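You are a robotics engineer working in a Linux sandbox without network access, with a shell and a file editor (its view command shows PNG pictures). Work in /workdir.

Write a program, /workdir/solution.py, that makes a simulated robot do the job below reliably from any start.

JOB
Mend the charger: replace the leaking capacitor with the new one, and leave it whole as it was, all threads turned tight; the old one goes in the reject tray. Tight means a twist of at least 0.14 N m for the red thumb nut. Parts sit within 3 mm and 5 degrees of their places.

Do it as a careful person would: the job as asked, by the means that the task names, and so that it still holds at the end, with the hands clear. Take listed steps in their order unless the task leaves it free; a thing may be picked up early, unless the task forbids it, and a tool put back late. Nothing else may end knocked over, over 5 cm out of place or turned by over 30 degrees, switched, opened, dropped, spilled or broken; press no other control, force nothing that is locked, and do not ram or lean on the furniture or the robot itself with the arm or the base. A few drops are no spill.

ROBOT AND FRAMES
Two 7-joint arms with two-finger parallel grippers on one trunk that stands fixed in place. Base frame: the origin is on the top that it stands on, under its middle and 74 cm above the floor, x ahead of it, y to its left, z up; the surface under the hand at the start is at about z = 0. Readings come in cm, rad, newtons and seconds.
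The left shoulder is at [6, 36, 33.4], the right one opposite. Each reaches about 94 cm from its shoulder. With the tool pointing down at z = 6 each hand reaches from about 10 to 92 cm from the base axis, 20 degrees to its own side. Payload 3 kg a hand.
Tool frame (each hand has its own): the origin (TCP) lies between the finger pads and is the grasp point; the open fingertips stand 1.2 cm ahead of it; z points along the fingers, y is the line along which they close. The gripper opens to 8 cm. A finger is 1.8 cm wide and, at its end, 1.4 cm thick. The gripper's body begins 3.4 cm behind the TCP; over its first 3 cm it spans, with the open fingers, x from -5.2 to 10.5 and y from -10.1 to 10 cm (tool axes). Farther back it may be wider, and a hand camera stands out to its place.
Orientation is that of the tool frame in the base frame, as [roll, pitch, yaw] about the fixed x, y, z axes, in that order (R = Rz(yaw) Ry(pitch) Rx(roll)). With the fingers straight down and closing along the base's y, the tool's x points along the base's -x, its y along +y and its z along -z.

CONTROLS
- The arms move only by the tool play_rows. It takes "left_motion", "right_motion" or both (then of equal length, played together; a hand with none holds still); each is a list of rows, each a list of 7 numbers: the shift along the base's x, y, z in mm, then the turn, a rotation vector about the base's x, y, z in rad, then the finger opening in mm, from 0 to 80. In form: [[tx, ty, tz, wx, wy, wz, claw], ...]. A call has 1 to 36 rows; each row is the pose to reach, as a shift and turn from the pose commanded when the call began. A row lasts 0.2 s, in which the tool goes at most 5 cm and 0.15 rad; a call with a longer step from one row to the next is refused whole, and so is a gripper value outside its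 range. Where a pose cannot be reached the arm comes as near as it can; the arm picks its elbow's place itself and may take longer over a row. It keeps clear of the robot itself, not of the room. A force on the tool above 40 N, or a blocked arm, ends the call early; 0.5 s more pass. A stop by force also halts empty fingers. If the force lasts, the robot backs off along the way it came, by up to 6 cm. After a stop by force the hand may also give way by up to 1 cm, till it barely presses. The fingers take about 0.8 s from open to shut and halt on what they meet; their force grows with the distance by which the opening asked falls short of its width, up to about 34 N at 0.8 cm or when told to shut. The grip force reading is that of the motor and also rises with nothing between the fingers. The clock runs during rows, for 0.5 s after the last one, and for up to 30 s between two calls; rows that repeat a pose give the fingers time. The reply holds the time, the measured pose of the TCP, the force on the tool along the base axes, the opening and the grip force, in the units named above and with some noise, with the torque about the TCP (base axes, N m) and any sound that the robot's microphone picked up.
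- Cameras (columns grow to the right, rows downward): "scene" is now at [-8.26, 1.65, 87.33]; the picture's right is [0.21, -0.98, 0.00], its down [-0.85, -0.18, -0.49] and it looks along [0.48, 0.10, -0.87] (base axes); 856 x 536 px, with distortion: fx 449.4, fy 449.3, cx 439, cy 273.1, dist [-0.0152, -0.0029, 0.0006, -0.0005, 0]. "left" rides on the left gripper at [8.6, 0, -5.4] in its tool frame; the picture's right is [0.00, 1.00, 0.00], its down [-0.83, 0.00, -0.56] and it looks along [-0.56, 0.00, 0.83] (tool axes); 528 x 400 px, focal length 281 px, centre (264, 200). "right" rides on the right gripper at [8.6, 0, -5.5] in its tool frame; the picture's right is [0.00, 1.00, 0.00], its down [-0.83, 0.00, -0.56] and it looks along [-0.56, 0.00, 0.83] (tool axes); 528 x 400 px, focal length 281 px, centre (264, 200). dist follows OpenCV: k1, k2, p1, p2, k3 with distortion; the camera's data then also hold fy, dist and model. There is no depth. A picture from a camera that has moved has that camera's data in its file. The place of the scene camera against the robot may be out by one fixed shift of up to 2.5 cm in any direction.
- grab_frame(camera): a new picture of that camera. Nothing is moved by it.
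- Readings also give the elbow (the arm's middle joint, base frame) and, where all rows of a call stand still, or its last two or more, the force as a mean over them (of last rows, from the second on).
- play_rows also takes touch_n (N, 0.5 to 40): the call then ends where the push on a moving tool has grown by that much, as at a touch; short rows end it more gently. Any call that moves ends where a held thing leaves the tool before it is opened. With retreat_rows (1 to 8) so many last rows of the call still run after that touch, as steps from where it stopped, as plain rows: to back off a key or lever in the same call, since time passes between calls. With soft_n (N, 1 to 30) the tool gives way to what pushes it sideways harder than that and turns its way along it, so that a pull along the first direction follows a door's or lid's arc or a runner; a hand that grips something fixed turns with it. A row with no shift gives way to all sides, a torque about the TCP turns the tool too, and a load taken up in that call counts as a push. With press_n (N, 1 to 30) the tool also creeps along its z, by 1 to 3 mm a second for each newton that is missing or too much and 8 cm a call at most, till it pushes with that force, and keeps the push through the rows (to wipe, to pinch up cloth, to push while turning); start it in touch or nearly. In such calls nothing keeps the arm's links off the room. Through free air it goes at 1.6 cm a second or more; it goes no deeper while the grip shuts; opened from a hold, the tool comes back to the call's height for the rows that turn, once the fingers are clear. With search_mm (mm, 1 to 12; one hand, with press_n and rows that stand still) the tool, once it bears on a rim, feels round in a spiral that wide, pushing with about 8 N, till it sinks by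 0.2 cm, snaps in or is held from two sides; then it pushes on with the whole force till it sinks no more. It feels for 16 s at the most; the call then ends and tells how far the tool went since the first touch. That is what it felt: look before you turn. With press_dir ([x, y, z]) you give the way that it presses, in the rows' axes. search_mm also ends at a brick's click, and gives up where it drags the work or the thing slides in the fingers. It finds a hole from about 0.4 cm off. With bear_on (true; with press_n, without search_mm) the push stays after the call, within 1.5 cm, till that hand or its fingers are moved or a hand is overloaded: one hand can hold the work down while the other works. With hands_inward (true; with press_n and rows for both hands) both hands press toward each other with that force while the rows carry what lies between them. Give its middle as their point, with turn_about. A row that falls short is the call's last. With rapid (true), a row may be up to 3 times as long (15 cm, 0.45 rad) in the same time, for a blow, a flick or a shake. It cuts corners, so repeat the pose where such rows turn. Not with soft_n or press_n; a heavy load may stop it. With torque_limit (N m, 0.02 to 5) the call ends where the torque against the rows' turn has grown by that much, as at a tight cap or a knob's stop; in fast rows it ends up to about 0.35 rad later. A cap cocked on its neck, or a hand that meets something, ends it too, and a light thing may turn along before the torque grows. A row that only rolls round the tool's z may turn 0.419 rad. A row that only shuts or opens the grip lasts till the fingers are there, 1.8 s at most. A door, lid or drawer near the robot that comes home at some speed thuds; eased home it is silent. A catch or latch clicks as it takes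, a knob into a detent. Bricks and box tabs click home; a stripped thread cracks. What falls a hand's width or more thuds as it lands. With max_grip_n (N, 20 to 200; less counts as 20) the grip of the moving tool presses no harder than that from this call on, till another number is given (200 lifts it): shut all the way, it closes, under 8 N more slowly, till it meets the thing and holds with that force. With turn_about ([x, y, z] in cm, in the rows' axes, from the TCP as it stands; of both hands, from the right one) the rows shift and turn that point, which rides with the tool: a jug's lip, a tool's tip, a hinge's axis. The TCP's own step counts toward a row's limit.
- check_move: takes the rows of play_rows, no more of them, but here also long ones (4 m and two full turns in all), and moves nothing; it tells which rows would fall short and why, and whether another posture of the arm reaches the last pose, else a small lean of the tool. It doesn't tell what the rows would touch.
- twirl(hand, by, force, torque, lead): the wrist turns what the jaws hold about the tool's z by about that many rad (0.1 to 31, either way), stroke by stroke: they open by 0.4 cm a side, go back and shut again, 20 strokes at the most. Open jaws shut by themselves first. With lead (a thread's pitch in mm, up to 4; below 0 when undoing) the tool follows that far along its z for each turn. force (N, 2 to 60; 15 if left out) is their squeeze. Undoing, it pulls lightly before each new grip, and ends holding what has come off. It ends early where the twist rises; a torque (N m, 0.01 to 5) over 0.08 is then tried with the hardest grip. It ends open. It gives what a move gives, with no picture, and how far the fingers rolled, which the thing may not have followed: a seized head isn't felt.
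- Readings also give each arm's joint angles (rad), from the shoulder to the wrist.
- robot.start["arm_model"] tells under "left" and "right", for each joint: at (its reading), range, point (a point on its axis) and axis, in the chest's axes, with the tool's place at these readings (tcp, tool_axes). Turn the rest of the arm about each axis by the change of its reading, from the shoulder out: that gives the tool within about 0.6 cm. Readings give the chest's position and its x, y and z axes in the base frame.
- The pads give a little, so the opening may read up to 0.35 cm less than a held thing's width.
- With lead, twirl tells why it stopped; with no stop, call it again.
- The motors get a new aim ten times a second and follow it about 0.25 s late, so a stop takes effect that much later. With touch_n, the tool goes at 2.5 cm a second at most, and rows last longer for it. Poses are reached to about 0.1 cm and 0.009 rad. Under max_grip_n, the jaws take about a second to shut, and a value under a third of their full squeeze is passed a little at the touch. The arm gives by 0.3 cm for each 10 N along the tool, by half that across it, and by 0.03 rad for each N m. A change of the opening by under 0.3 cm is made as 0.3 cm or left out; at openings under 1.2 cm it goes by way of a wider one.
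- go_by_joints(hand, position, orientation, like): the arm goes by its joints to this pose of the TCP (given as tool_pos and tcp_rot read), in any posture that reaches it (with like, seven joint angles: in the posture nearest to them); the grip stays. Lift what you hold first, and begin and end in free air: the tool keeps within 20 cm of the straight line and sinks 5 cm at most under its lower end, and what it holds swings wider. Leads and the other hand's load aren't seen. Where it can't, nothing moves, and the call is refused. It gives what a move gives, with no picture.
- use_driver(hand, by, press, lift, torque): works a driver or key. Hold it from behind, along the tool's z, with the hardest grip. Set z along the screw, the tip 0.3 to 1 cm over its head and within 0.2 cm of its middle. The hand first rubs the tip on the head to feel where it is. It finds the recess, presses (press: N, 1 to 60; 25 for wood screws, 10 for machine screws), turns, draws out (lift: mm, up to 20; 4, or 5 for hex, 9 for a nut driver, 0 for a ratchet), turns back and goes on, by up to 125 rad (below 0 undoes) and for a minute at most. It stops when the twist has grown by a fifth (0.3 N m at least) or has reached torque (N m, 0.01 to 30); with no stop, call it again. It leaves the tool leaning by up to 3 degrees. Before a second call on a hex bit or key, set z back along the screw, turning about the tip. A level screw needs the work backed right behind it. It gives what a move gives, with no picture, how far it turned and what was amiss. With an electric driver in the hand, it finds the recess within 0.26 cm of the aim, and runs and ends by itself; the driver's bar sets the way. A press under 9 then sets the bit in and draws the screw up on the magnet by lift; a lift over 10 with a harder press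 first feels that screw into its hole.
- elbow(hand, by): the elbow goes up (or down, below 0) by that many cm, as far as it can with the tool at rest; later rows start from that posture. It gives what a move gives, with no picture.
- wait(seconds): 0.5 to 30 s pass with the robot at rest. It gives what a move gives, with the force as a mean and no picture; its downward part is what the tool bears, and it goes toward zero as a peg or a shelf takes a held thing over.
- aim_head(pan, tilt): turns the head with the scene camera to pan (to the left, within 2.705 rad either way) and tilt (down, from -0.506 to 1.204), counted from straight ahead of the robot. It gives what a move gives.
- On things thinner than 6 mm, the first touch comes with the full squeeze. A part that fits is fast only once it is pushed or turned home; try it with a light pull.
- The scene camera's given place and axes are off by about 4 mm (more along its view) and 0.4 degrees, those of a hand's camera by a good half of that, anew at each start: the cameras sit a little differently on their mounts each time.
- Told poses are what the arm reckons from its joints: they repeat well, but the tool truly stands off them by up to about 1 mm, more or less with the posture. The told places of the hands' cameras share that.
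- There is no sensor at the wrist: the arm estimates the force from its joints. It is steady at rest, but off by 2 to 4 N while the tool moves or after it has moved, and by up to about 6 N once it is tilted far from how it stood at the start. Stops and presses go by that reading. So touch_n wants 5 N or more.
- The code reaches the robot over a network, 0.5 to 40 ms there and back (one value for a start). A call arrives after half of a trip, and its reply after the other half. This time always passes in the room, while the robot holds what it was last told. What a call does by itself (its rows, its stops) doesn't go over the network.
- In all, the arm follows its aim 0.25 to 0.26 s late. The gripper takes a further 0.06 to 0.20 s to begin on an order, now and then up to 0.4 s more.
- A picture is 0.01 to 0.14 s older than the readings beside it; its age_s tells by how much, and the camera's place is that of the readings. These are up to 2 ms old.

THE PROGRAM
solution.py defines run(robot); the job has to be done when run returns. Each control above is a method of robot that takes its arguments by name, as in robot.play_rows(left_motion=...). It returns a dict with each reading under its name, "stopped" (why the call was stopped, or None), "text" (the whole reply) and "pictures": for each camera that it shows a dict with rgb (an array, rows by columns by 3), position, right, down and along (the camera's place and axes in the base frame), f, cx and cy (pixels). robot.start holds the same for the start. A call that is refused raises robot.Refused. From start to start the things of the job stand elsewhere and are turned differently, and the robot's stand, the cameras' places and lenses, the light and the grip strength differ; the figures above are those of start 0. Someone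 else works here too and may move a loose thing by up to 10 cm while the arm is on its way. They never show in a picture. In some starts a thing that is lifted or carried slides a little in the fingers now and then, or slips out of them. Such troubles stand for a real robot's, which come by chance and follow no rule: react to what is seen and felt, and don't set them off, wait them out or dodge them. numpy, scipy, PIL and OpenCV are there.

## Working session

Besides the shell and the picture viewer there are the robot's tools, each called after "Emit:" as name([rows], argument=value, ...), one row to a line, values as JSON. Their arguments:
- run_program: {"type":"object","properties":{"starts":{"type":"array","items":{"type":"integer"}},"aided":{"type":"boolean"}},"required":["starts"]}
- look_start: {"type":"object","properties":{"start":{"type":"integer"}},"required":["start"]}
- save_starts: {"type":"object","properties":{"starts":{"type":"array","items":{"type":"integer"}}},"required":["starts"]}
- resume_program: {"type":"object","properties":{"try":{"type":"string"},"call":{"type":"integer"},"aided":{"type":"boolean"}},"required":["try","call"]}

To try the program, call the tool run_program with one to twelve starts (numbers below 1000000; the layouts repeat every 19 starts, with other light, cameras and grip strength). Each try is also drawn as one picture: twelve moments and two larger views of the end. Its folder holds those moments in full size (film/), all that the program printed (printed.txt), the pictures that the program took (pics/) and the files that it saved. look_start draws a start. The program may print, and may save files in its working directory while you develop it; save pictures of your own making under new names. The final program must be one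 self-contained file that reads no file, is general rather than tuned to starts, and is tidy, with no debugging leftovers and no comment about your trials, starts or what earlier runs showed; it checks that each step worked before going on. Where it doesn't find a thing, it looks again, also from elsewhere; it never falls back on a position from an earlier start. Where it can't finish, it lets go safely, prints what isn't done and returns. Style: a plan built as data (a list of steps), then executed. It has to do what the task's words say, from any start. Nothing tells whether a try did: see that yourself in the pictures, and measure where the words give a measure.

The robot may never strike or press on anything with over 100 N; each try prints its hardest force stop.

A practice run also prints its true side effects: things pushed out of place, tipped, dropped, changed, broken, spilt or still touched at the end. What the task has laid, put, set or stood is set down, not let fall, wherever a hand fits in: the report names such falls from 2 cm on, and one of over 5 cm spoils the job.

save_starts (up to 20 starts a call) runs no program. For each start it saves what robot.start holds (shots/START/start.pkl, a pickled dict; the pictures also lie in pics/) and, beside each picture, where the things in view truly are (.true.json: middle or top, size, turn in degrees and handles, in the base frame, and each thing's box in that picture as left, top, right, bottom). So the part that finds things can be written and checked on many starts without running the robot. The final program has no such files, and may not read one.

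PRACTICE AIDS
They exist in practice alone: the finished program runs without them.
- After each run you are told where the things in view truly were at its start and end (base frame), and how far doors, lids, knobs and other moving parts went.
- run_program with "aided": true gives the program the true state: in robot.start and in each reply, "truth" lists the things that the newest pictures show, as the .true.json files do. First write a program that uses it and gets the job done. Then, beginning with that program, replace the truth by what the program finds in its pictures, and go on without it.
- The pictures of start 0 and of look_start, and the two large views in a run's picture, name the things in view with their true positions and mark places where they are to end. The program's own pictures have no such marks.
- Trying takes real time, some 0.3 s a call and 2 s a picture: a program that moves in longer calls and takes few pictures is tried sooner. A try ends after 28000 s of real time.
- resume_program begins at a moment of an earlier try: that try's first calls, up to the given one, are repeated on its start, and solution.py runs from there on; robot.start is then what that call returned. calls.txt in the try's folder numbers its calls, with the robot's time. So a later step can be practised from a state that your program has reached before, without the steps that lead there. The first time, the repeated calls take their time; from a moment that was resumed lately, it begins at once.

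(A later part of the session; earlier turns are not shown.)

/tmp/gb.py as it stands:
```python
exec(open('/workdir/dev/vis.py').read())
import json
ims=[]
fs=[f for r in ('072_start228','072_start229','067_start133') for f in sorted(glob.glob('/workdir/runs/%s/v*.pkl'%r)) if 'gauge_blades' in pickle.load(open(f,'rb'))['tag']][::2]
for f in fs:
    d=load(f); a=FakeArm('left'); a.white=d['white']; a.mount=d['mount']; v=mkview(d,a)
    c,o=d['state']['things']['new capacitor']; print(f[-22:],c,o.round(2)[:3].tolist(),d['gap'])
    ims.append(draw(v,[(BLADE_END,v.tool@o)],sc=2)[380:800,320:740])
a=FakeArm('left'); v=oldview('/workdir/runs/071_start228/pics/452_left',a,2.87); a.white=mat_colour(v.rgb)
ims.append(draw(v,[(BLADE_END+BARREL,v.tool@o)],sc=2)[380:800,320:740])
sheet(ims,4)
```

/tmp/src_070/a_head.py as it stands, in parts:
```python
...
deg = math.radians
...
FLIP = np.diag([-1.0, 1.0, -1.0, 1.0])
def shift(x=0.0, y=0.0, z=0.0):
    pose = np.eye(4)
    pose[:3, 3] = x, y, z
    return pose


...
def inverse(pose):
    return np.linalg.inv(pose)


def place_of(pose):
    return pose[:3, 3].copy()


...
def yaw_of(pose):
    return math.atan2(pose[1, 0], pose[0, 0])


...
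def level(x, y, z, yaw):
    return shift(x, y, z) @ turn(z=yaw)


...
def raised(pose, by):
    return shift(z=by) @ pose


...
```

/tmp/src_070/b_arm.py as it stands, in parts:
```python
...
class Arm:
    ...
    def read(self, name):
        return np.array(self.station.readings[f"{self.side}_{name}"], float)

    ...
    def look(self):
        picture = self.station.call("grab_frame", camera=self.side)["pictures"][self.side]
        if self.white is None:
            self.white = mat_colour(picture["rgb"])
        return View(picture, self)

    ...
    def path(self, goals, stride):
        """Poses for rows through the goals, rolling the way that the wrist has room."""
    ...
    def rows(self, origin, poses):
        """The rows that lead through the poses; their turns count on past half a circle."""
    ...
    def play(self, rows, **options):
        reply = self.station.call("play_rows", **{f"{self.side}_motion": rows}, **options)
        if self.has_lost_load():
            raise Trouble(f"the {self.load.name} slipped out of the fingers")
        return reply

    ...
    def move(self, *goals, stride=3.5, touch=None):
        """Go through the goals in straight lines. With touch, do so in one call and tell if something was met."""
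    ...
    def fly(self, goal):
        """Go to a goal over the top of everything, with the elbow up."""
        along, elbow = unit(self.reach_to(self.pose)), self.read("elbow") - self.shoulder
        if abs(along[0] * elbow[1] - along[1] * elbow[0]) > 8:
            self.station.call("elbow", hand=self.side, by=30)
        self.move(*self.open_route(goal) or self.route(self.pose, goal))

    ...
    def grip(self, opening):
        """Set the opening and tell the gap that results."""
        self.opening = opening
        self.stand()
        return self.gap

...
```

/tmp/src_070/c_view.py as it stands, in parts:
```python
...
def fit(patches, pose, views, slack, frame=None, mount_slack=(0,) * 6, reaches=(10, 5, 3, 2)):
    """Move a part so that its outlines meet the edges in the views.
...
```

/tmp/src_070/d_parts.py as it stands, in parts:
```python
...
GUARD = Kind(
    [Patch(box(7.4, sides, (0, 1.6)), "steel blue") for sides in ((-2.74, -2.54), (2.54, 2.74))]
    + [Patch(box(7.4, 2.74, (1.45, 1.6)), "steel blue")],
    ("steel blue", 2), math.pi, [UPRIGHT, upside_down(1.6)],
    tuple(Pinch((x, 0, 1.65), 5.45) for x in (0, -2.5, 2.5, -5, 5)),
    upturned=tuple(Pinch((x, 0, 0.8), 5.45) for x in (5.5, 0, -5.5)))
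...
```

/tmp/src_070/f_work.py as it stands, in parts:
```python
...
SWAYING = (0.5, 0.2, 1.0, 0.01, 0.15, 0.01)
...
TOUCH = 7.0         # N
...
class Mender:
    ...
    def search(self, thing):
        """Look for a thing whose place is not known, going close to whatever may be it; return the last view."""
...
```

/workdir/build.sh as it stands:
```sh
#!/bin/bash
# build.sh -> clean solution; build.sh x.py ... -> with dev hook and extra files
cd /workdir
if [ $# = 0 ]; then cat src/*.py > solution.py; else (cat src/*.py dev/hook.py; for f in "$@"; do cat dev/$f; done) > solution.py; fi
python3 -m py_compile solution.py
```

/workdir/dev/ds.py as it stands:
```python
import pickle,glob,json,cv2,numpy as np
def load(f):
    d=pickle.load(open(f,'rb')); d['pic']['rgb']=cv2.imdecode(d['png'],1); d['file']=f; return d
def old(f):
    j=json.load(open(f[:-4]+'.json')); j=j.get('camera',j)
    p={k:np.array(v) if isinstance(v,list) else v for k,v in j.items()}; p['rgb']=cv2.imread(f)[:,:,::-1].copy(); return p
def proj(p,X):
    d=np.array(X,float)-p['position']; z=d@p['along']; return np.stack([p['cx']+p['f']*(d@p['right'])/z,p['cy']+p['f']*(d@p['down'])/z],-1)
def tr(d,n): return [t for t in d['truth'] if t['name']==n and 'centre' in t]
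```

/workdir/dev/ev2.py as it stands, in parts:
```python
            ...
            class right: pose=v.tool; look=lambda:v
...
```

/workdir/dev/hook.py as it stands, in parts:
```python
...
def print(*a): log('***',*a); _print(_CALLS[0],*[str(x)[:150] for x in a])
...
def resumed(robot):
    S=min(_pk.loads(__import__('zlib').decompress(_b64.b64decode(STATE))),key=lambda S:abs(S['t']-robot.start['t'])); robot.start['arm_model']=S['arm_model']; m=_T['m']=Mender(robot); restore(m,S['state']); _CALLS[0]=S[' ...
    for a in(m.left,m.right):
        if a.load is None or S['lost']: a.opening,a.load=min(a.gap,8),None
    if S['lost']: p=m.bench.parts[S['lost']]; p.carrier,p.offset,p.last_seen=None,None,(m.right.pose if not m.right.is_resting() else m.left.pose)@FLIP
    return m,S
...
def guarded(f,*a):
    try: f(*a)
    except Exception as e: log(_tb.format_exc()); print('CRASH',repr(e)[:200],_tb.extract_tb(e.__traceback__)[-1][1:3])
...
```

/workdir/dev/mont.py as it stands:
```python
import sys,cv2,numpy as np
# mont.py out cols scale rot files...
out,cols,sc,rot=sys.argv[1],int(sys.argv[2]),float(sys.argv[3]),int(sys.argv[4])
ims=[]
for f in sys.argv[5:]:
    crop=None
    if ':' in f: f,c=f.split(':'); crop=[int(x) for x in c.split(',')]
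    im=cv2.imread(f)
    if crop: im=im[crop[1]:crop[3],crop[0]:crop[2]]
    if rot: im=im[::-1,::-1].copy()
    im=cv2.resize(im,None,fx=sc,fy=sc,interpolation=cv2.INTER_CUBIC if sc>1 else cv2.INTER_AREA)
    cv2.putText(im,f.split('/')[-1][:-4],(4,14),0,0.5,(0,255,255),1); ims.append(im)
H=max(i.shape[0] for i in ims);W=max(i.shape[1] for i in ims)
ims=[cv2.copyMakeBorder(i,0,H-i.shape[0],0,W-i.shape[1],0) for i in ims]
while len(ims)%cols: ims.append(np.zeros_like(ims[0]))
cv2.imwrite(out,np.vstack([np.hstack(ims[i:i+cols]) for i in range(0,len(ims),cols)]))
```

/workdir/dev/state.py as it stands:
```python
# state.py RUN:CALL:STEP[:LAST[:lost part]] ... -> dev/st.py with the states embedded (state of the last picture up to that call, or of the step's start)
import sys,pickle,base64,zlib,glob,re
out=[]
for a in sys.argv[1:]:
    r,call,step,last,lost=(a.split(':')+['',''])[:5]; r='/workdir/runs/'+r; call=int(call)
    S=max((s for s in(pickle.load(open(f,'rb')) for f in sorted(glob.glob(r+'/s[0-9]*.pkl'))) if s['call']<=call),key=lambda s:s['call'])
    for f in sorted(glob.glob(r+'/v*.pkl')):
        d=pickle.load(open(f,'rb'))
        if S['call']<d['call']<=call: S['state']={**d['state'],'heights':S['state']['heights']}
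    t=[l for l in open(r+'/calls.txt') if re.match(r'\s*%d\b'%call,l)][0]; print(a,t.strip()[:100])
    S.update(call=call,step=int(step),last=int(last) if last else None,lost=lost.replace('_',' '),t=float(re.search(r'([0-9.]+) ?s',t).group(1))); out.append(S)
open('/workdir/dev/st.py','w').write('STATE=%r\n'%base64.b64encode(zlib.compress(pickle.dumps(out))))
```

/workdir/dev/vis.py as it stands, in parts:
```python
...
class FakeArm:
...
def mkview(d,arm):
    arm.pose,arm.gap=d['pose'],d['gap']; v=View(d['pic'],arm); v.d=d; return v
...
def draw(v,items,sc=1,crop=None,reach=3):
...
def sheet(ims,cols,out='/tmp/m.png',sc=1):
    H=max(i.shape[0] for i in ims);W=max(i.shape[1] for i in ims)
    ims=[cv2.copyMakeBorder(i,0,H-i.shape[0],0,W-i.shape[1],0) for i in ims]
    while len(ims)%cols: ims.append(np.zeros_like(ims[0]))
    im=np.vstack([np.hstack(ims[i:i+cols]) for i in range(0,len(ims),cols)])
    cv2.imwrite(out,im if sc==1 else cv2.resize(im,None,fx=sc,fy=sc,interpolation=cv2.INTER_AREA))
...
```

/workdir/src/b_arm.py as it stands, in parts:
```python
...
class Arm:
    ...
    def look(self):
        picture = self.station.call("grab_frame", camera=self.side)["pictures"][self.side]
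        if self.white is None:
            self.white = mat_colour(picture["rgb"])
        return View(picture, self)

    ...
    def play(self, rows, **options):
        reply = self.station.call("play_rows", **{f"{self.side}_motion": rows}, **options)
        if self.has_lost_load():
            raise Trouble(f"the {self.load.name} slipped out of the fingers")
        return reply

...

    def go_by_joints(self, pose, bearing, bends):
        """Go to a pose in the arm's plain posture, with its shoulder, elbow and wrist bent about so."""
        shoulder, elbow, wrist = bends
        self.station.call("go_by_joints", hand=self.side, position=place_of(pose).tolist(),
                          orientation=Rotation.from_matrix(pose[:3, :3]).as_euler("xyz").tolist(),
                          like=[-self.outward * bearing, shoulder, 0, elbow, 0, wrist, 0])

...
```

View /tmp/m.png

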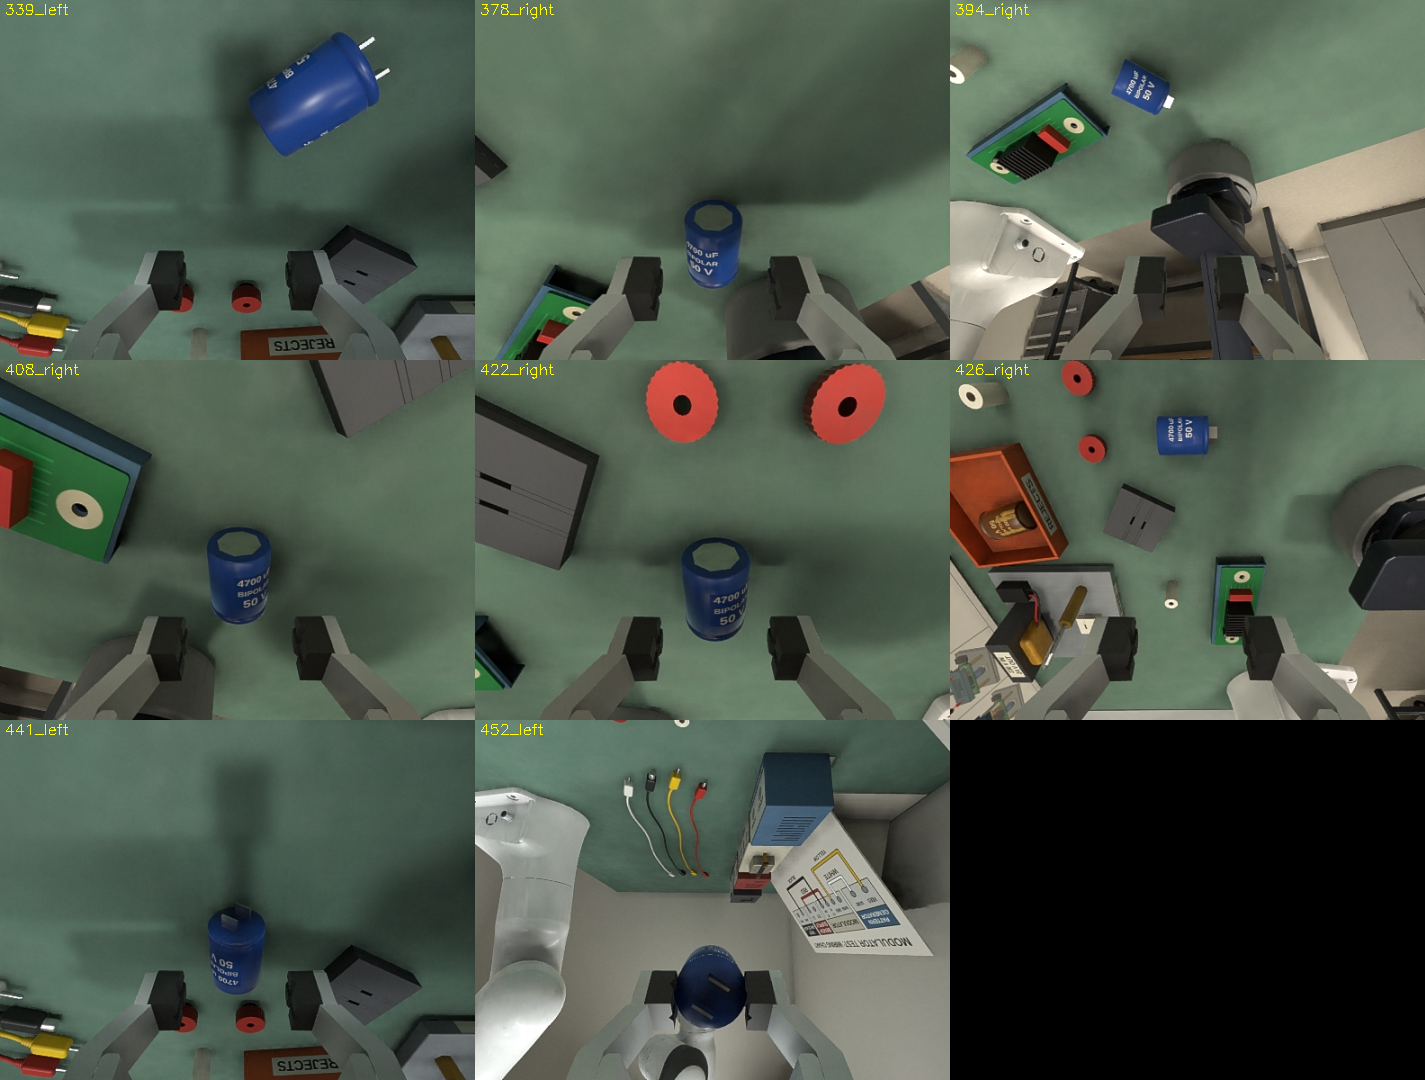

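```bash
cd /workdir/dev; sed -i "s#452_left'#452_left.png'#" /tmp/gb.py; python3 /tmp/gb.py
```

```text
/072_start228/v045.pkl left [[-0.0, -0.0, -1.0, 0.69], [0.0, -1.0, 0.0, -0.0], [-1.0, -0.0, 0.0, 0.25]] 2.86
/072_start229/v046.pkl left [[-0.0, 0.0, -1.0, 0.72], [-0.01, -1.0, 0.0, -0.0], [-1.0, 0.01, 0.0, 0.18]] 2.86
/067_start133/v045.pkl left [[-0.0, -0.0, -1.0, 0.67], [0.0, -1.0, 0.0, -0.0], [-1.0, -0.0, 0.0, 0.18]] 2.85
```

View /tmp/m.png

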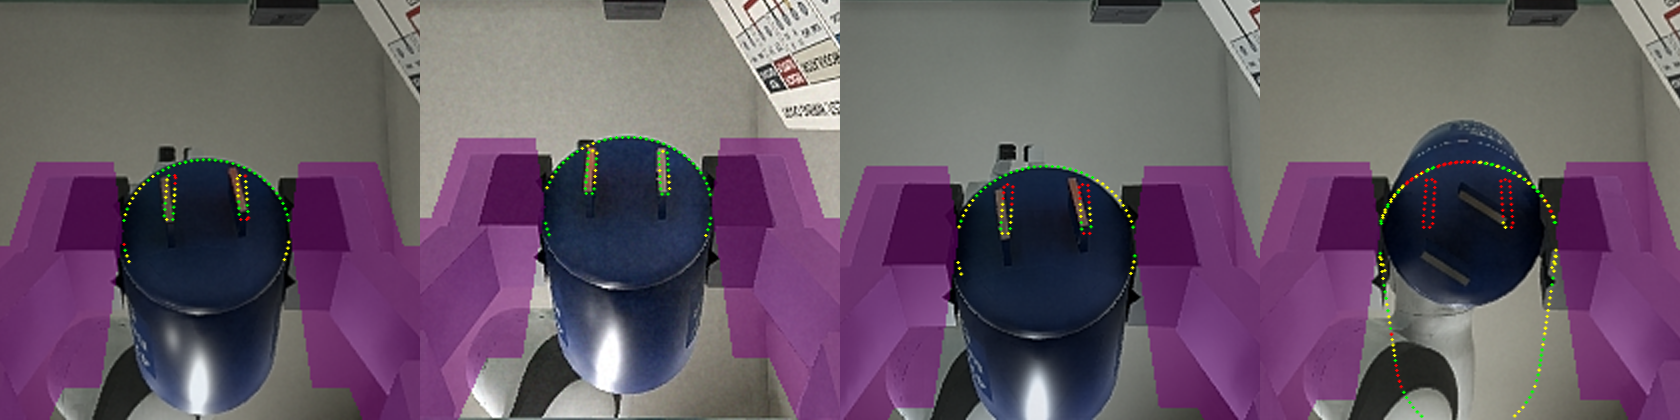

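```bash
cd /workdir/runs/071_start229/pics; L=$(ls *.png | tail -30); echo $L; awk '{print $1,$2,$4}' ../calls.txt | grep -v check_move | tail -75 | tr '\n' ';' | sed 's/play_rows/p/g; s/grab_frame/GRAB/g; s/go_by_joints/J/g'; python3 ../../../dev/mont.py /tmp/m.png 4 0.7 0 $(ls *.png | tail -20)
```

```text
496_right.png 500_right.png 505_right.png 512_right.png 522_right.png 526_right.png 531_right.png 542_right.png 546_right.png 550_right.png 554_right.png 559_right.png 564_right.png 568_right.png 573_right.png 578_right.png 582_right.png 587_right.png 592_right.png 596_right.png 601_right.png 607_right.png 611_right.png 624_left.png 637_right.png 641_right.png 655_left.png 668_right.png 672_right.png 677_right.png
535 995.5 p;536 995.5 GRAB;537 998.2 p;540 1000.8 p;541 1000.8 GRAB;544 1002.2 p;545 1002.2 GRAB;547 1003.4 p;549 1005.8 p;550 1005.8 GRAB;551 1008.4 p;554 1011.0 p;555 1011.0 GRAB;558 1012.4 p;559 1012.4 GRAB;561 1013.5 p;563 1015.9 p;564 1015.9 GRAB;565 1018.5 p;568 1021.1 p;569 1021.1 GRAB;572 1022.4 p;573 1022.4 GRAB;575 1026.4 p;576 1028.1 J;577 1030.3 J;578 1031.2 p;579 1032.8 p;580 1035.2 J;581 1037.7 J;583 1038.8 p;585 1043.7 p;586 1043.7 GRAB;587 1046.4 p;589 1051.7 p;590 1052.4 J;591 1054.9 J;592 1057.4 J;593 1058.9 p;594 1059.8 p;595 1062.0 J;598 1065.0 p;599 1065.0 GRAB;602 1066.3 p;603 1066.3 GRAB;605 1070.3 p;606 1071.0 J;607 1073.2 J;608 1074.1 p;609 1075.8 p;610 1078.4 J;611 1080.8 J;613 1081.7 p;615 1086.7 p;616 1086.7 GRAB;617 1089.4 p;619 1094.9 p;620 1095.6 J;621 1098.0 J;622 1100.6 J;623 1102.1 p;624 1103.0 p;625 1105.2 J;628 1108.2 p;629 1108.2 GRAB;632 1109.5 p;633 1109.5 GRAB;635 1110.7 p;637 1113.0 p;638 1113.0 GRAB;639 1115.8 p;641 1120.9 p;642 1122.1 J;643 1124.5 J;644 1125.4 p;
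```

View /tmp/m.png

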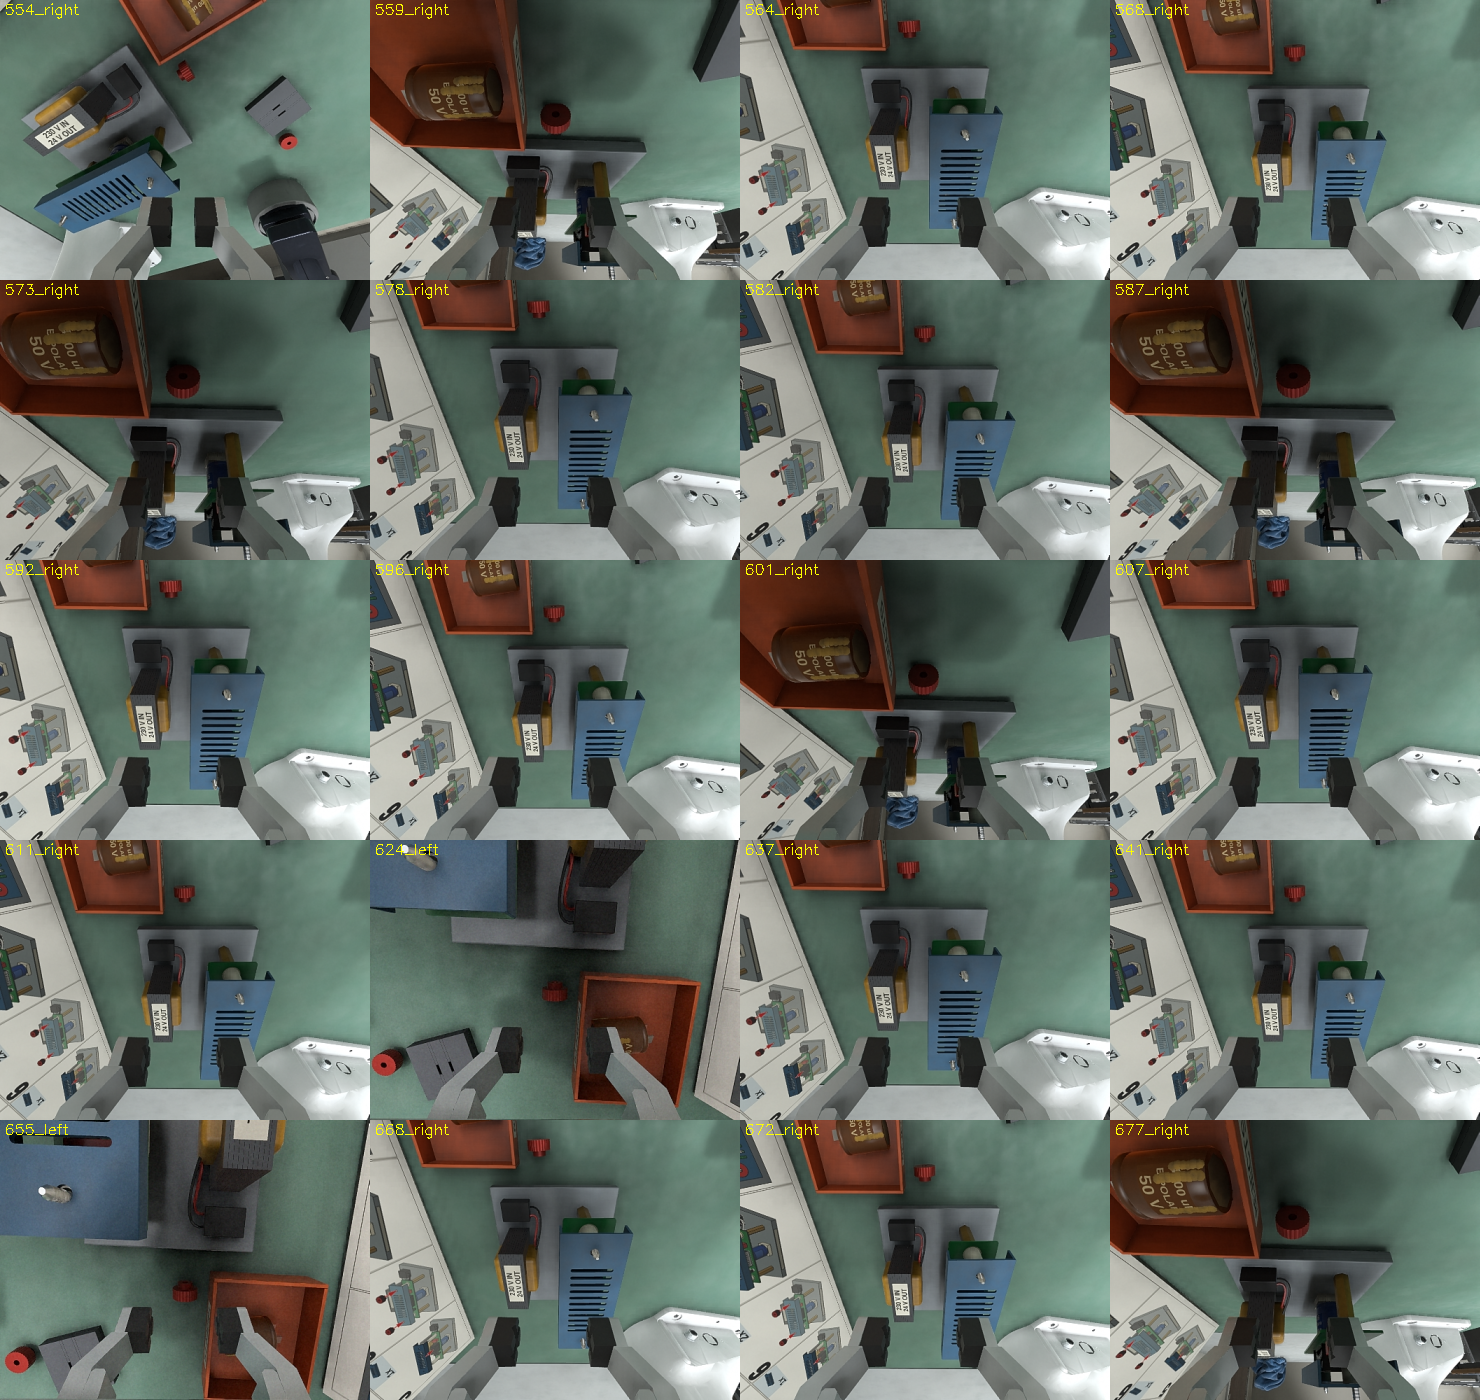

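```bash
cd /workdir; cat dev/lg.sh; grep -n "STEP 1[3-7]" runs/072_start228/log.txt; awk '/STEP 16/,/STEP 17/' runs/072_start228/log.txt | cut -c1-220; grep -n "guard" runs/072_start228/log.txt | head -12 | cut -c1-220
```

```text
#!/bin/bash
# lg.sh RUN from to : log lines by call number
awk -v a=$2 -v b=$3 '{n=substr($1,2)+0; if(n>=a&&n<=b) print}' /workdir/runs/$1/log.txt | sed -e 's/^\[\([0-9]*\) [0-9]*\] */\1 /' -e 's/  */ /g' -e 's/stopped in row [0-9]* ([a-z]* hand): //' -e 's/While trying to [^:]*: //' -e 's/ tilt0.0//' -e 's/out of reach, approached as far as the arm can/OOR/' | cut -c1-${4:-170}
90:[339 783] STEP 13 put the board back j [ 1.   0.5  0.1 -1. ]
100:[367 815] STEP 14 put the second sleeve back j [ 1.   0.4  0.1 -0.4]
110:[393 847] STEP 15 put the first sleeve back j [ 1.   0.5  0.2 -0.6]
120:[421 879] STEP 16 put the guard back j [ 0.9  0.3  0.1 -0.5]
145:[510 966] STEP 17 turn the second thumb nut tight j [ 0.9  0.4  0.2 -0.4]
[421 879] STEP 16 put the guard back j [ 0.9  0.3  0.1 -0.5]
[425 881]    find charger [35.86 15.04  5.6 ] yaw90.1 tilt0.0 err[-0.04  0.04 -0.  ] true -90.0/0
[429 883]    find guard [13.92 13.    0.8 ] yaw90.1 tilt0.0 err[-0.08 -0.   -0.  ] true -90.0/0
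[430 883]    choose_grasp right fit it w5.5 [13.9 13.   1.6] yaw90 lean-0 awk0.0
[434 887]    confirm guard d[0.92 0.   0.  ] dyaw0.1 s0.49
[438 892] *** While trying to put the guard back: the fingers missed the guard.
[442 896]    find charger [35.85 15.06  5.6 ] yaw90.1 tilt0.0 err[-0.05  0.06 -0.  ] true -90.0/0
[462 908]    examine guard at [15. 21.  1.] s0.98/m328/t0/z-0.0 s0.98/m328/t0/z-0.0 s0.97/m259/t0/z-0.2 n8 1s [15.43 21.39  0.8 ] yaw90.1 tilt0.0 err[-0.07 -0.01 -0.  ] true -90.0/0
[462 908]    find guard [15.43 21.39  0.8 ] yaw90.1 tilt0.0 err[-0.07 -0.01 -0.  ] true -90.0/0
[463 908]    choose_grasp right fit it w5.5 [15.4 21.4  1.6] yaw90 lean-0 awk0.0
[467 913]    confirm guard d[-0.04  0.01  0.  ] dyaw-0.1 s0.84
[472 920]    take hold[-0.06 -0.    1.71] rot[-0.  -0.2 -0. ] gap5.46
[476 924] *** While trying to put the guard back: the guard was not seen in the fingers.
[478 926]    choose_place [15.  11.9  1.7] yaw90 lean0 tilt0 rest0
[482 936]    play_rows z1.79 F [-0.6, -1.7, 1.3] gap 5.46 stopped in row 17 (right hand): TOUCH 
[485 939]    set_down guard s0.91 [14.95 11.92  0.8 ] yaw89.8 tilt0.0 err[-0.15  0.02  0.  ] true -90.0/0
[489 942]    find charger [35.85 15.02  5.6 ] yaw90.1 tilt0.0 err[-0.05  0.02 -0.  ] true -90.0/0
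[493 944]    find guard [14.95 11.93  0.8 ] yaw90.0 tilt0.0 err[-0.15  0.03  0.  ] true -90.0/0
[494 944]    choose_grasp right fit it w5.5 [14.9 11.9  1.6] yaw90 lean-0 awk0.0
[498 948]    confirm guard d[-0.04 -0.03  0.  ] dyaw-0.2 s0.80
[501 952]    take hold[-0.02 -0.    1.66] rot[-0.   0.2  0. ] gap5.46
[505 956]    gauge hold[-0.04  0.07  1.69] rot[0.  0.3 0.1] s0.96 [32.57 14.98 14.05] yaw90.4 tilt0.1 err[-0.13 -0.02 -0.05] true -90.0/0
[505 956]    confirm charger d[0.01 0.02 0.  ] dyaw-0.2 s0.76
[508 964]    play_rows z10.31 F [-1.4, -2.0, 1.2] gap 5.46 stopped in row 16 (right hand): TOUCH 
[508 964]    slide_home guard left 0.02 F[-1.4 -2.   1.2]
[510 966] STEP 17 turn the second thumb nut tight j [ 0.9  0.4  0.2 -0.4]
6:[73 87] {'old capa': False, 'new capa': (20, -8, 0), 'board': False, 'first sl': (35, -11, 90), 'second s': (22, 10, 30), 'guard': (15, 12, 90), 'first nu': (28, -7, 90), 'second n': (28, -12, 90)}
28:[135 506] STEP 6 lift off the guard j [ 0.8  0.2  0.  -0.6]
34:[160 536]    set_down guard s0.82 [13.93 12.97  0.8 ] yaw89.8 tilt0.0 err[-0.07 -0.03 -0.  ] true -90.0/0
54:[227 620]    confirm guard d[0.02 0.01 0.  ] dyaw0.3 s0.84
120:[421 879] STEP 16 put the guard back j [ 0.9  0.3  0.1 -0.5]
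122:[429 883]    find guard [13.92 13.    0.8 ] yaw90.1 tilt0.0 err[-0.08 -0.   -0.  ] true -90.0/0
124:[434 887]    confirm guard d[0.92 0.   0.  ] dyaw0.1 s0.49
125:[438 892] *** While trying to put the guard back: the fingers missed the guard.
127:[462 908]    examine guard at [15. 21.  1.] s0.98/m328/t0/z-0.0 s0.98/m328/t0/z-0.0 s0.97/m259/t0/z-0.2 n8 1s [15.43 21.39  0.8 ] yaw90.1 tilt0.0 err[-0.07 -0.01 -0.  ] true -90.0/0
128:[462 908]    find guard [15.43 21.39  0.8 ] yaw90.1 tilt0.0 err[-0.07 -0.01 -0.  ] true -90.0/0
130:[467 913]    confirm guard d[-0.04  0.01  0.  ] dyaw-0.1 s0.84
132:[476 924] *** While trying to put the guard back: the guard was not seen in the fingers.
```

```bash
cd /workdir; cat > /tmp/gg.py <<'EOF'
exec(open('/workdir/dev/vis.py').read())
ims=[]
for f in sorted(glob.glob('/workdir/runs/072_start228/v*.pkl')):
    d=load(f)
    if d['call'] in (434,476,505):
        a=FakeArm(); a.white=d['white']; a.mount=d['mount']; v=mkview(d,a)
        c,o=d['state']['things']['guard']; p=v.tool@o if c else o
        print(d['call'],c,place_of(v.tool),math.degrees(yaw_of(v.tool@FLIP)),[t for t in d['truth'] if 'guard' in t['name']])
        if c:
            for slid in (0,.7,1.4,-.5):
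                r=fit(GUARD.patches,raised(p,-slid),[v],SWAYING,v.tool,reaches=(14,8,4,2)); print('  ',slid,r.support,place_of(inverse(v.tool)@r.pose))
        ims.append(draw(v,[(GUARD.patches,p)]))
sheet(ims,3)
EOF
cd dev; python3 /tmp/gg.py; ./lg.sh 072_start228 468 480; sed -n 335,345p ../runs/072_start228/joints.txt >/dev/null; grep -E "^4(6[4-9]|7[0-9]) " ../runs/072_start228/joints.txt | cut -c1-100
```

```text
434 None [13.85 13.01  5.69] 90.10292194397384 [{'name': 'slotted guard', 'centre': [15.0, 18.2, 0.8], 'size': [14.8, 5.5, 1.6], 'yaw': -90.0, 'tilt': 0, 'foot_top_z': [0.0, 1.6]}]
476 right [32.66 15.03 15.09] 89.87373882592152 [{'name': 'slotted guard', 'centre': [32.7, 14.9, 14.1], 'size': [14.8, 5.5, 1.6], 'yaw': -91.0, 'tilt': 16, 'foot_top_z': [11.1, 17.0]}]
   0 0.19770114942528735 [0.4  0.03 1.79]
   0.7 0.008928571428571428 [-0.09 -0.01  2.22]
   1.4 0.09669811320754718 [0.85 0.   0.32]
   -0.5 0.06707317073170732 [-0.08  0.07  0.58]
505 right [32.64 14.93 14.94] 90.27480928251309 [{'name': 'slotted guard', 'centre': [32.7, 15.0, 14.1], 'size': [14.8, 5.5, 1.6], 'yaw': -90.0, 'tilt': 0, 'foot_top_z': [13.3, 14.9]}]
   0 0.9691211401425178 [-0.04  0.07  1.69]
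   0.7 0.9691211401425178 [-0.04  0.07  1.69]
   1.4 0.5 [-0.36 -0.65  3.19]
   -0.5 0.9643705463182898 [-0.04  0.07  1.69]
472 take hold[-0.06 -0. 1.71] rot[-0. -0.2 -0. ] gap5.46
476 *** the guard was not seen in the fingers.
478 choose_place [15. 11.9 1.7] yaw90 lean0 tilt0 rest0
464 play_ [19. 19. 18.] [ 0.9  0.3  0.4  2.1 -0.2  0.7 -1.2] [-26.  74.  29.] [-2.2 -0.1 -0.1  2.3 -
466 play_ [16. 21.  6.] [ 1.2  0.6  0.2  2.1 -0.2  0.5 -0. ] [-26.  74.  29.] [-2.2 -0.1 -0.1  2.3 -
468 play_ [15. 21.  2.] [ 1.2  0.7  0.2  2.1 -0.3  0.5  0. ] [-26.  74.  29.] [-2.2 -0.1 -0.1  2.3 -
469 play_ [15. 21.  2.] [ 1.2  0.7  0.2  2.  -0.3  0.5  0. ] [-26.  74.  29.] [-2.2 -0.1 -0.1  2.3 -
470 play_ [15. 21.  2.] [ 1.2  0.7  0.2  2.1 -0.3  0.4  0. ] [-26.  74.  29.] [-2.2 -0.1 -0.1  2.3 -
471 play_ [15. 21.  2.] [ 1.2  0.7  0.2  2.1 -0.3  0.5  0. ] [-26.  74.  29.] [-2.2 -0.1 -0.1  2.3 -
472 play_ [15. 21.  2.] [ 1.2  0.7  0.2  2.1 -0.3  0.5  0. ] [-26.  74.  29.] [-2.2 -0.1 -0.1  2.3 -
473 play_ [15. 21.  4.] [ 1.2  0.6  0.2  2.1 -0.2  0.5  0. ] [-26.  74.  29.] [-2.2 -0.1 -0.1  2.3 -
475 play_ [33. 15. 15.] [ 0.9  0.3  0.2  2.1 -0.1  0.7 -0.4] [-26.  74.  29.] [-2.2 -0.1 -0.1  2.3 -
477 play_ [33. 15. 17.] [ 0.9  0.3  0.2  2.1 -0.1  0.7 -0.4] [-26.  74.  29.] [-2.2 -0.1 -0.1  2.3 -
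```

View /tmp/m.png

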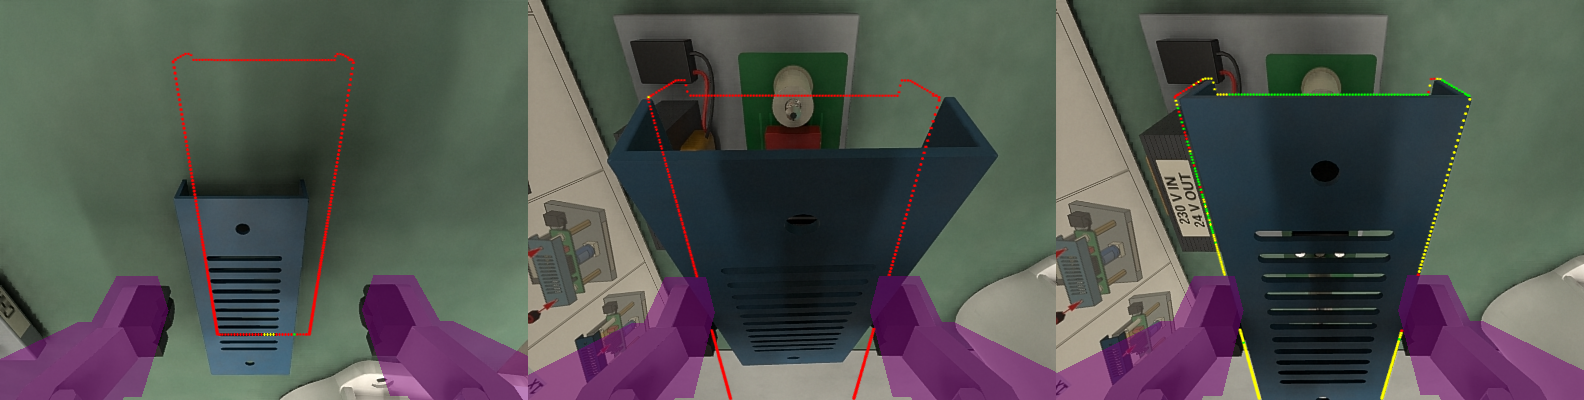

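```bash
cd /workdir; python3 - <<'EOF'
import re,glob,collections,numpy as np
D=collections.defaultdict(list)
for f in sorted(glob.glob('runs/0[4-7]*/log.txt')):
    if int(f[5:8])<46: continue
    for l in open(f):
        m=re.search(r'confirm (.*) d\[(.*)\] dyaw(\S+) s([0-9.]+)',l)
        if m: D[m[1].replace('first ','').replace('second ','')].append((float(m[4]),np.linalg.norm(np.array(m[2].split(),float)),f[5:-8],l.split()[0]))
for k,v in D.items():
    v.sort(); print(k,len(v),'median',v[len(v)//2][0],[(a,round(float(b),2),c,d) for a,b,c,d in v[:6]])
    print('    far',[(a,round(float(b),2),c,d) for a,b,c,d in sorted(v,key=lambda t:-t[1])[:4]])
EOF
cat runs/0[4-7]*/log.txt | grep '\*\*\*' | grep -v "is mended\|Not done" | sed 's/.*While trying to [^:]*: //; s/first //; s/second //; s/\[.*//' | sort | uniq -c | sort -rn | head -40
```

```text
charger 865 median 0.76 [(0.45, 0.19, '064_start137', '[470'), (0.47, 0.06, '067_start143', '[192'), (0.48, 0.04, '047_start77', '[390'), (0.48, 0.1, '067_start124', '[193'), (0.49, 0.05, '067_start136', '[189'), (0.49, 0.09, '064_start137', '[419')]
    far [(0.8, 0.48, '046_start73', '[493'), (0.8, 0.35, '053_start105', '[362'), (0.68, 0.33, '047_start80', '[362'), (0.54, 0.3, '046_start74', '[335')]
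guard 134 median 0.88 [(0.49, 0.92, '072_start228', '[434'), (0.57, 0.44, '072_start229', '[250'), (0.64, 0.25, '064_start156', '[386'), (0.66, 0.16, '046_start67', '[464'), (0.66, 0.27, '064_start156', '[355'), (0.67, 0.11, '050_start81', '[501')]
    far [(0.49, 0.92, '072_start228', '[434'), (0.57, 0.44, '072_start229', '[250'), (0.86, 0.32, '064_start156', '[534'), (0.88, 0.29, '064_start156', '[565')]
reject tray 62 median 0.67 [(0.52, 0.05, '046_start72', '[255'), (0.55, 0.03, '067_start134', '[251'), (0.56, 0.06, '059_start137', '[285'), (0.57, 0.01, '067_start136', '[254'), (0.57, 0.03, '067_start149', '[245'), (0.57, 0.05, '047_start77', '[274')]
    far [(0.66, 0.14, '046_start67', '[274'), (0.66, 0.11, '064_start124', '[278'), (0.64, 0.11, '046_start68', '[250'), (0.68, 0.11, '064_start127', '[252')]
new capacitor 114 median 0.68 [(0.35, 0.09, '067_start168', '[338'), (0.37, 0.07, '067_start168', '[360'), (0.38, 0.01, '046_start68', '[316'), (0.41, 0.09, '064_start123', '[306'), (0.41, 0.15, '064_start149', '[380'), (0.43, 0.07, '064_start149', '[297')]
    far [(0.79, 0.27, '059_start115', '[279'), (0.62, 0.26, '067_start175', '[318'), (0.83, 0.25, '047_start76', '[378'), (0.79, 0.24, '051_start76', '[423')]
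board 87 median 0.84 [(0.45, 0.14, '048_start83', '[499'), (0.49, 0.05, '048_start83', '[429'), (0.59, 0.01, '048_start83', '[392'), (0.59, 0.04, '048_start83', '[411'), (0.66, 0.03, '048_start83', '[470'), (0.69, 0.14, '061_start137', '[636')]
    far [(0.69, 0.14, '061_start137', '[636'), (0.45, 0.14, '048_start83', '[499'), (0.83, 0.12, '046_start60', '[457'), (0.88, 0.09, '064_start149', '[473')]
sleeve 120 median 0.99 [(0.7, 0.1, '067_start149', '[426'), (0.79, 0.0, '067_start137', '[358'), (0.81, 0.09, '047_start75', '[426'), (0.83, 0.04, '047_start81', '[368'), (0.84, 0.01, '053_start111', '[402'), (0.86, 0.02, '064_start137', '[437')]
    far [(1.0, 0.17, '067_start149', '[461'), (0.89, 0.12, '059_start115', '[352'), (0.97, 0.11, '046_start44', '[385'), (0.7, 0.1, '067_start149', '[426')]
nut 142 median 0.8 [(0.36, 0.1, '069_start201', '[135'), (0.4, 0.09, '064_start137', '[651'), (0.42, 0.07, '064_start137', '[626'), (0.46, 0.08, '064_start137', '[518'), (0.48, 0.15, '067_start137', '[467'), (0.59, 0.04, '067_start138', '[435')]
    far [(0.75, 0.27, '069_start201', '[102'), (0.86, 0.15, '047_start75', '[562'), (0.48, 0.15, '067_start137', '[467'), (0.36, 0.1, '069_start201', '[135')]
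old capacitor 2 median 0.84 [(0.45, 0.59, '047_start76', '[271'), (0.84, 0.01, '047_start77', '[264')]
    far [(0.45, 0.59, '047_start76', '[271'), (0.84, 0.01, '047_start77', '[264')]
     26 the right hand cannot reach 
     24 the left camera does not see the charger.
     20 the new capacitor is not where it was.
     17 the nut slipped out of the fingers.
     17 the new capacitor is nowhere to be seen.
     16 the left hand cannot reach 
     13 the guard is not where it was.
     13 neither hand can get at the board.
      8 the fingers met something on their way to the new capacitor.
      8 the blades of the new capacitor were not seen.
      7 the fingers missed the board.
      6 the guard is nowhere to be seen.
      6 neither hand can get at the new capacitor.
      5 the new capacitor slipped out of the fingers.
      5 the board is nowhere to be seen.
      5 neither hand can get at the guard.
      4 the guard slipped out of the fingers.
      3 the old capacitor slipped out of the fingers.
      3 the nut is stuck.
      3 the nut is not where it was.
      2 the sleeve slipped out of the fingers.
      2 the fingers met something on their way to the nut.
      2 the board slipped out of the fingers.
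      2 the board cannot be taken the right way.
      2 
      1 the sleeve was not seen in the fingers.
      1 the sleeve met no seat.
      1 the nut met nothing to stand on.
      1 the nut is upside down.
      1 the nut has dropped onto its stud.
      1 the guard was not seen in the fingers.
      1 the guard does not go down.
      1 the fingers missed the guard.
      1 the fingers met something on their way to the old capacitor.
      1 something lies where the new capacitor was to go.
```

```bash
cd /workdir/dev; cat ed.py; grep "STEP 17" ../runs/072_start229/log.txt; c=$(grep "STEP 17" ../runs/072_start229/log.txt | sed 's/^\[\([0-9]*\).*/\1/'); python3 state.py 072_start229:$c:17:19; cp st.py st229.py
cat > wed.py <<'EOF'
def nuts(m):
    m.right.look(); return [(t['centre'],t['yaw'],t['tilt']) for t in _T['truth'] if t['name']=='red thumb nut' and 'centre' in t]
def _w(robot):
    m,S=resumed(robot); a=m.right
    print(place_of(a.pose),nuts(m))
    a.fly(level(27.5,2.8,14,deg(180))@FLIP); print('gap',a.grip(0.0))
    for way in ((-2.4,0),(0,-4),(-3,0)):
        n=min(nuts(m),key=lambda n:math.dist(n[0][:2],(27,2)))[0]; print('at',n)
        tool=level(n[0],n[1],3.4,deg(180))@FLIP
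        a.move(raised(tool,3)); print('touch',a.move(raised(tool,-1.2),stride=0.15,touch=TOUCH),place_of(a.pose),a.read('contact_force'))
        r=a.play(a.rows(a.pose,a.path([shift(*way)@a.pose],0.3)),press_n=7); print(r['stopped'],place_of(a.pose),a.read('contact_force'))
        a.move(raised(a.pose,4),stride=0.6); print(nuts(m))
def run(robot): guarded(_w,robot)
EOF
cd ..; ./build.sh st229.py wed.py
```

```text
def sub(p,*pairs):
    p='/workdir/'+p; s=open(p).read()
    for a,b in pairs:
        assert a in s,(p,a); s=s.replace(a,b)
    open(p,'w').write(s)
def between(p,a,b,new):
    p='/workdir/'+p; s=open(p).read(); i=s.index(a); j=s.index(b,i+1) if b else len(s); open(p,'w').write(s[:i]+new+s[j:])
[484 946] STEP 17 turn the second thumb nut tight j [-1.  -0.5  2.2 -0.7]
072_start229:484:17:19 484 946.3 s play_rows
```

Emit:
resume_program(try="runs/071_start229", call=531, aided=true)

```text
start 229: the program ran to its end; ended at 1028 s after 22 calls; force stops 0; side effects: none; picture: runs/073_start229/film.png
truly, at the start (base frame, cm): regulator board middle [22.8, 15.0, 7.9], turned -90.0 degrees; slotted guard middle [22.8, 15.0, 9.5], turned -90.0 degrees; new capacitor middle [12.3, 9.3, 1.5], turned 173.0 degrees; red thumb nut middle [22.8, 20.8, 10.9], turned -90.0 degrees; red thumb nut middle [22.8, 9.2, 10.9], turned -90.0 degrees; leaking capacitor middle [22.8, 15.0, 4.2], turned -90.0 degrees; reject tray top [34.2, -1.0, 0.4], turned 89.0 degrees; charger leaflet middle [51.0, 14.0, 13.3], turned -89.0 degrees; reject tray middle [34.2, -1.0, 1.4], turned -91.0 degrees; charger middle [26.0, 15.0, 5.6], turned -90.0 degrees
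truly, at the end (base frame, cm): regulator board middle [21.7, 15.1, 7.9], turned -96.0 degrees; spacer sleeve middle [21.0, 9.3, 8.5], turned -94.0 degrees; slotted guard middle [20.6, 15.3, 10.3], turned -111.0 degrees; new capacitor middle [21.7, 15.0, 4.2], turned 84.0 degrees; red thumb nut middle [27.5, 2.8, 1.0], turned -177.0 degrees; red thumb nut middle [12.3, -4.8, 0.7], turned -172.0 degrees; leaking capacitor middle [33.4, -0.6, 1.9], turned -83.0 degrees; capacitor holder middle [17.8, -5.0, 0.6], turned -72.0 degrees; reject tray middle [34.2, -1.0, 1.4], turned -91.0 degrees; charger middle [24.9, 14.7, 5.6], turned -96.0 degrees; yellow plug middle [22.6, -23.4, 0.7], turned -20.0 degrees; charger leaflet middle [51.0, 14.0, 13.3], turned -89.0 degrees; black plug middle [18.7, -24.2, 0.7], turned -20.0 degrees; red plug middle [26.3, -26.2, 0.7], turned -20.0 degrees; white plug middle [15.0, -25.4, 0.7], turned -20.0 degrees
485 [27.56  7.35 17.91] [([27.5, 2.8, 1.0], -177.0, 90), ([12.3, -4.8, 0.7], -172.0, 0)]
488 gap 0.0
489 at [27.5, 2.8, 1.0]
491 touch True [27.53  2.78  4.06] [ 0.3 -1.2  0.4]
492 None [26.01  2.68  3.81] [18.2 -4.9  5.6]
494 [([27.5, 2.8, 1.0], -177.0, 90), ([12.3, -4.8, 0.7], -172.0, 0)]
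495 at [27.5, 2.8, 1.0]
497 touch True [27.48  2.9   4.07] [-2.3  0.5 -2.9]
498 None [27.46 -1.14  1.81] [-0.6  1.6 -0.4]
500 [([27.5, 2.8, 1.0], -177.0, 90), ([12.3, -4.8, 0.7], -172.0, 0)]
501 at [27.5, 2.8, 1.0]
503 touch True [27.52  2.88  4.18] [-1.6  0.2 -0.1]
504 None [24.68  2.92  2.97] [3.9 0.8 6.2]
506 [([27.5, 2.8, 1.0], -177.0, 90), ([12.3, -4.8, 0.7], -172.0, 0)]
```

```bash
cd /workdir; sed -i 's/deg(180)/deg(90)/g' dev/wed.py; ./build.sh st229.py wed.py
```

```text
(no output)
```

Emit:
resume_program(try="runs/071_start229", call=531, aided=true)

```text
start 229: the program ran to its end; ended at 1030 s after 22 calls; force stops 0; side effects: none; picture: runs/074_start229/film.png
truly, at the start (base frame, cm): regulator board middle [22.8, 15.0, 7.9], turned -90.0 degrees; slotted guard middle [22.8, 15.0, 9.5], turned -90.0 degrees; new capacitor middle [12.3, 9.3, 1.5], turned 173.0 degrees; red thumb nut middle [22.8, 20.8, 10.9], turned -90.0 degrees; red thumb nut middle [22.8, 9.2, 10.9], turned -90.0 degrees; leaking capacitor middle [22.8, 15.0, 4.2], turned -90.0 degrees; reject tray top [34.2, -1.0, 0.4], turned 89.0 degrees; charger leaflet middle [51.0, 14.0, 13.3], turned -89.0 degrees; reject tray middle [34.2, -1.0, 1.4], turned -91.0 degrees; charger middle [26.0, 15.0, 5.6], turned -90.0 degrees
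truly, at the end (base frame, cm): 
485 [27.57  7.33 17.91] [([27.5, 2.8, 1.0], -177.0, 90), ([12.3, -4.8, 0.7], -172.0, 0)]
488 gap 0.0
489 at [27.5, 2.8, 1.0]
491 touch True [27.5   2.78  3.26] [-1.6 -0.5 -0.1]
492 None [25.73  2.84  3.29] [13.9 -0.2  6.3]
494 [([26.6, 2.9, 1.0], -179.0, 90), ([12.3, -4.8, 0.7], -172.0, 0)]
495 at [26.6, 2.9, 1.0]
497 touch True [26.61  2.87  3.27] [-1.4  1.5 -2.3]
498 None [26.67 -1.08  1.46] [-0.1  2.  -0.9]
500 [([26.6, 1.4, 0.7], 159.0, 180), ([12.3, -4.8, 0.7], -172.0, 0)]
501 at [26.6, 1.4, 0.7]
503 touch True [26.62  1.39  2.65] [-1.4  1.4 -3.2]
504 None [23.72  1.41  2.63] [0.7 0.6 6.7]
506 []
```

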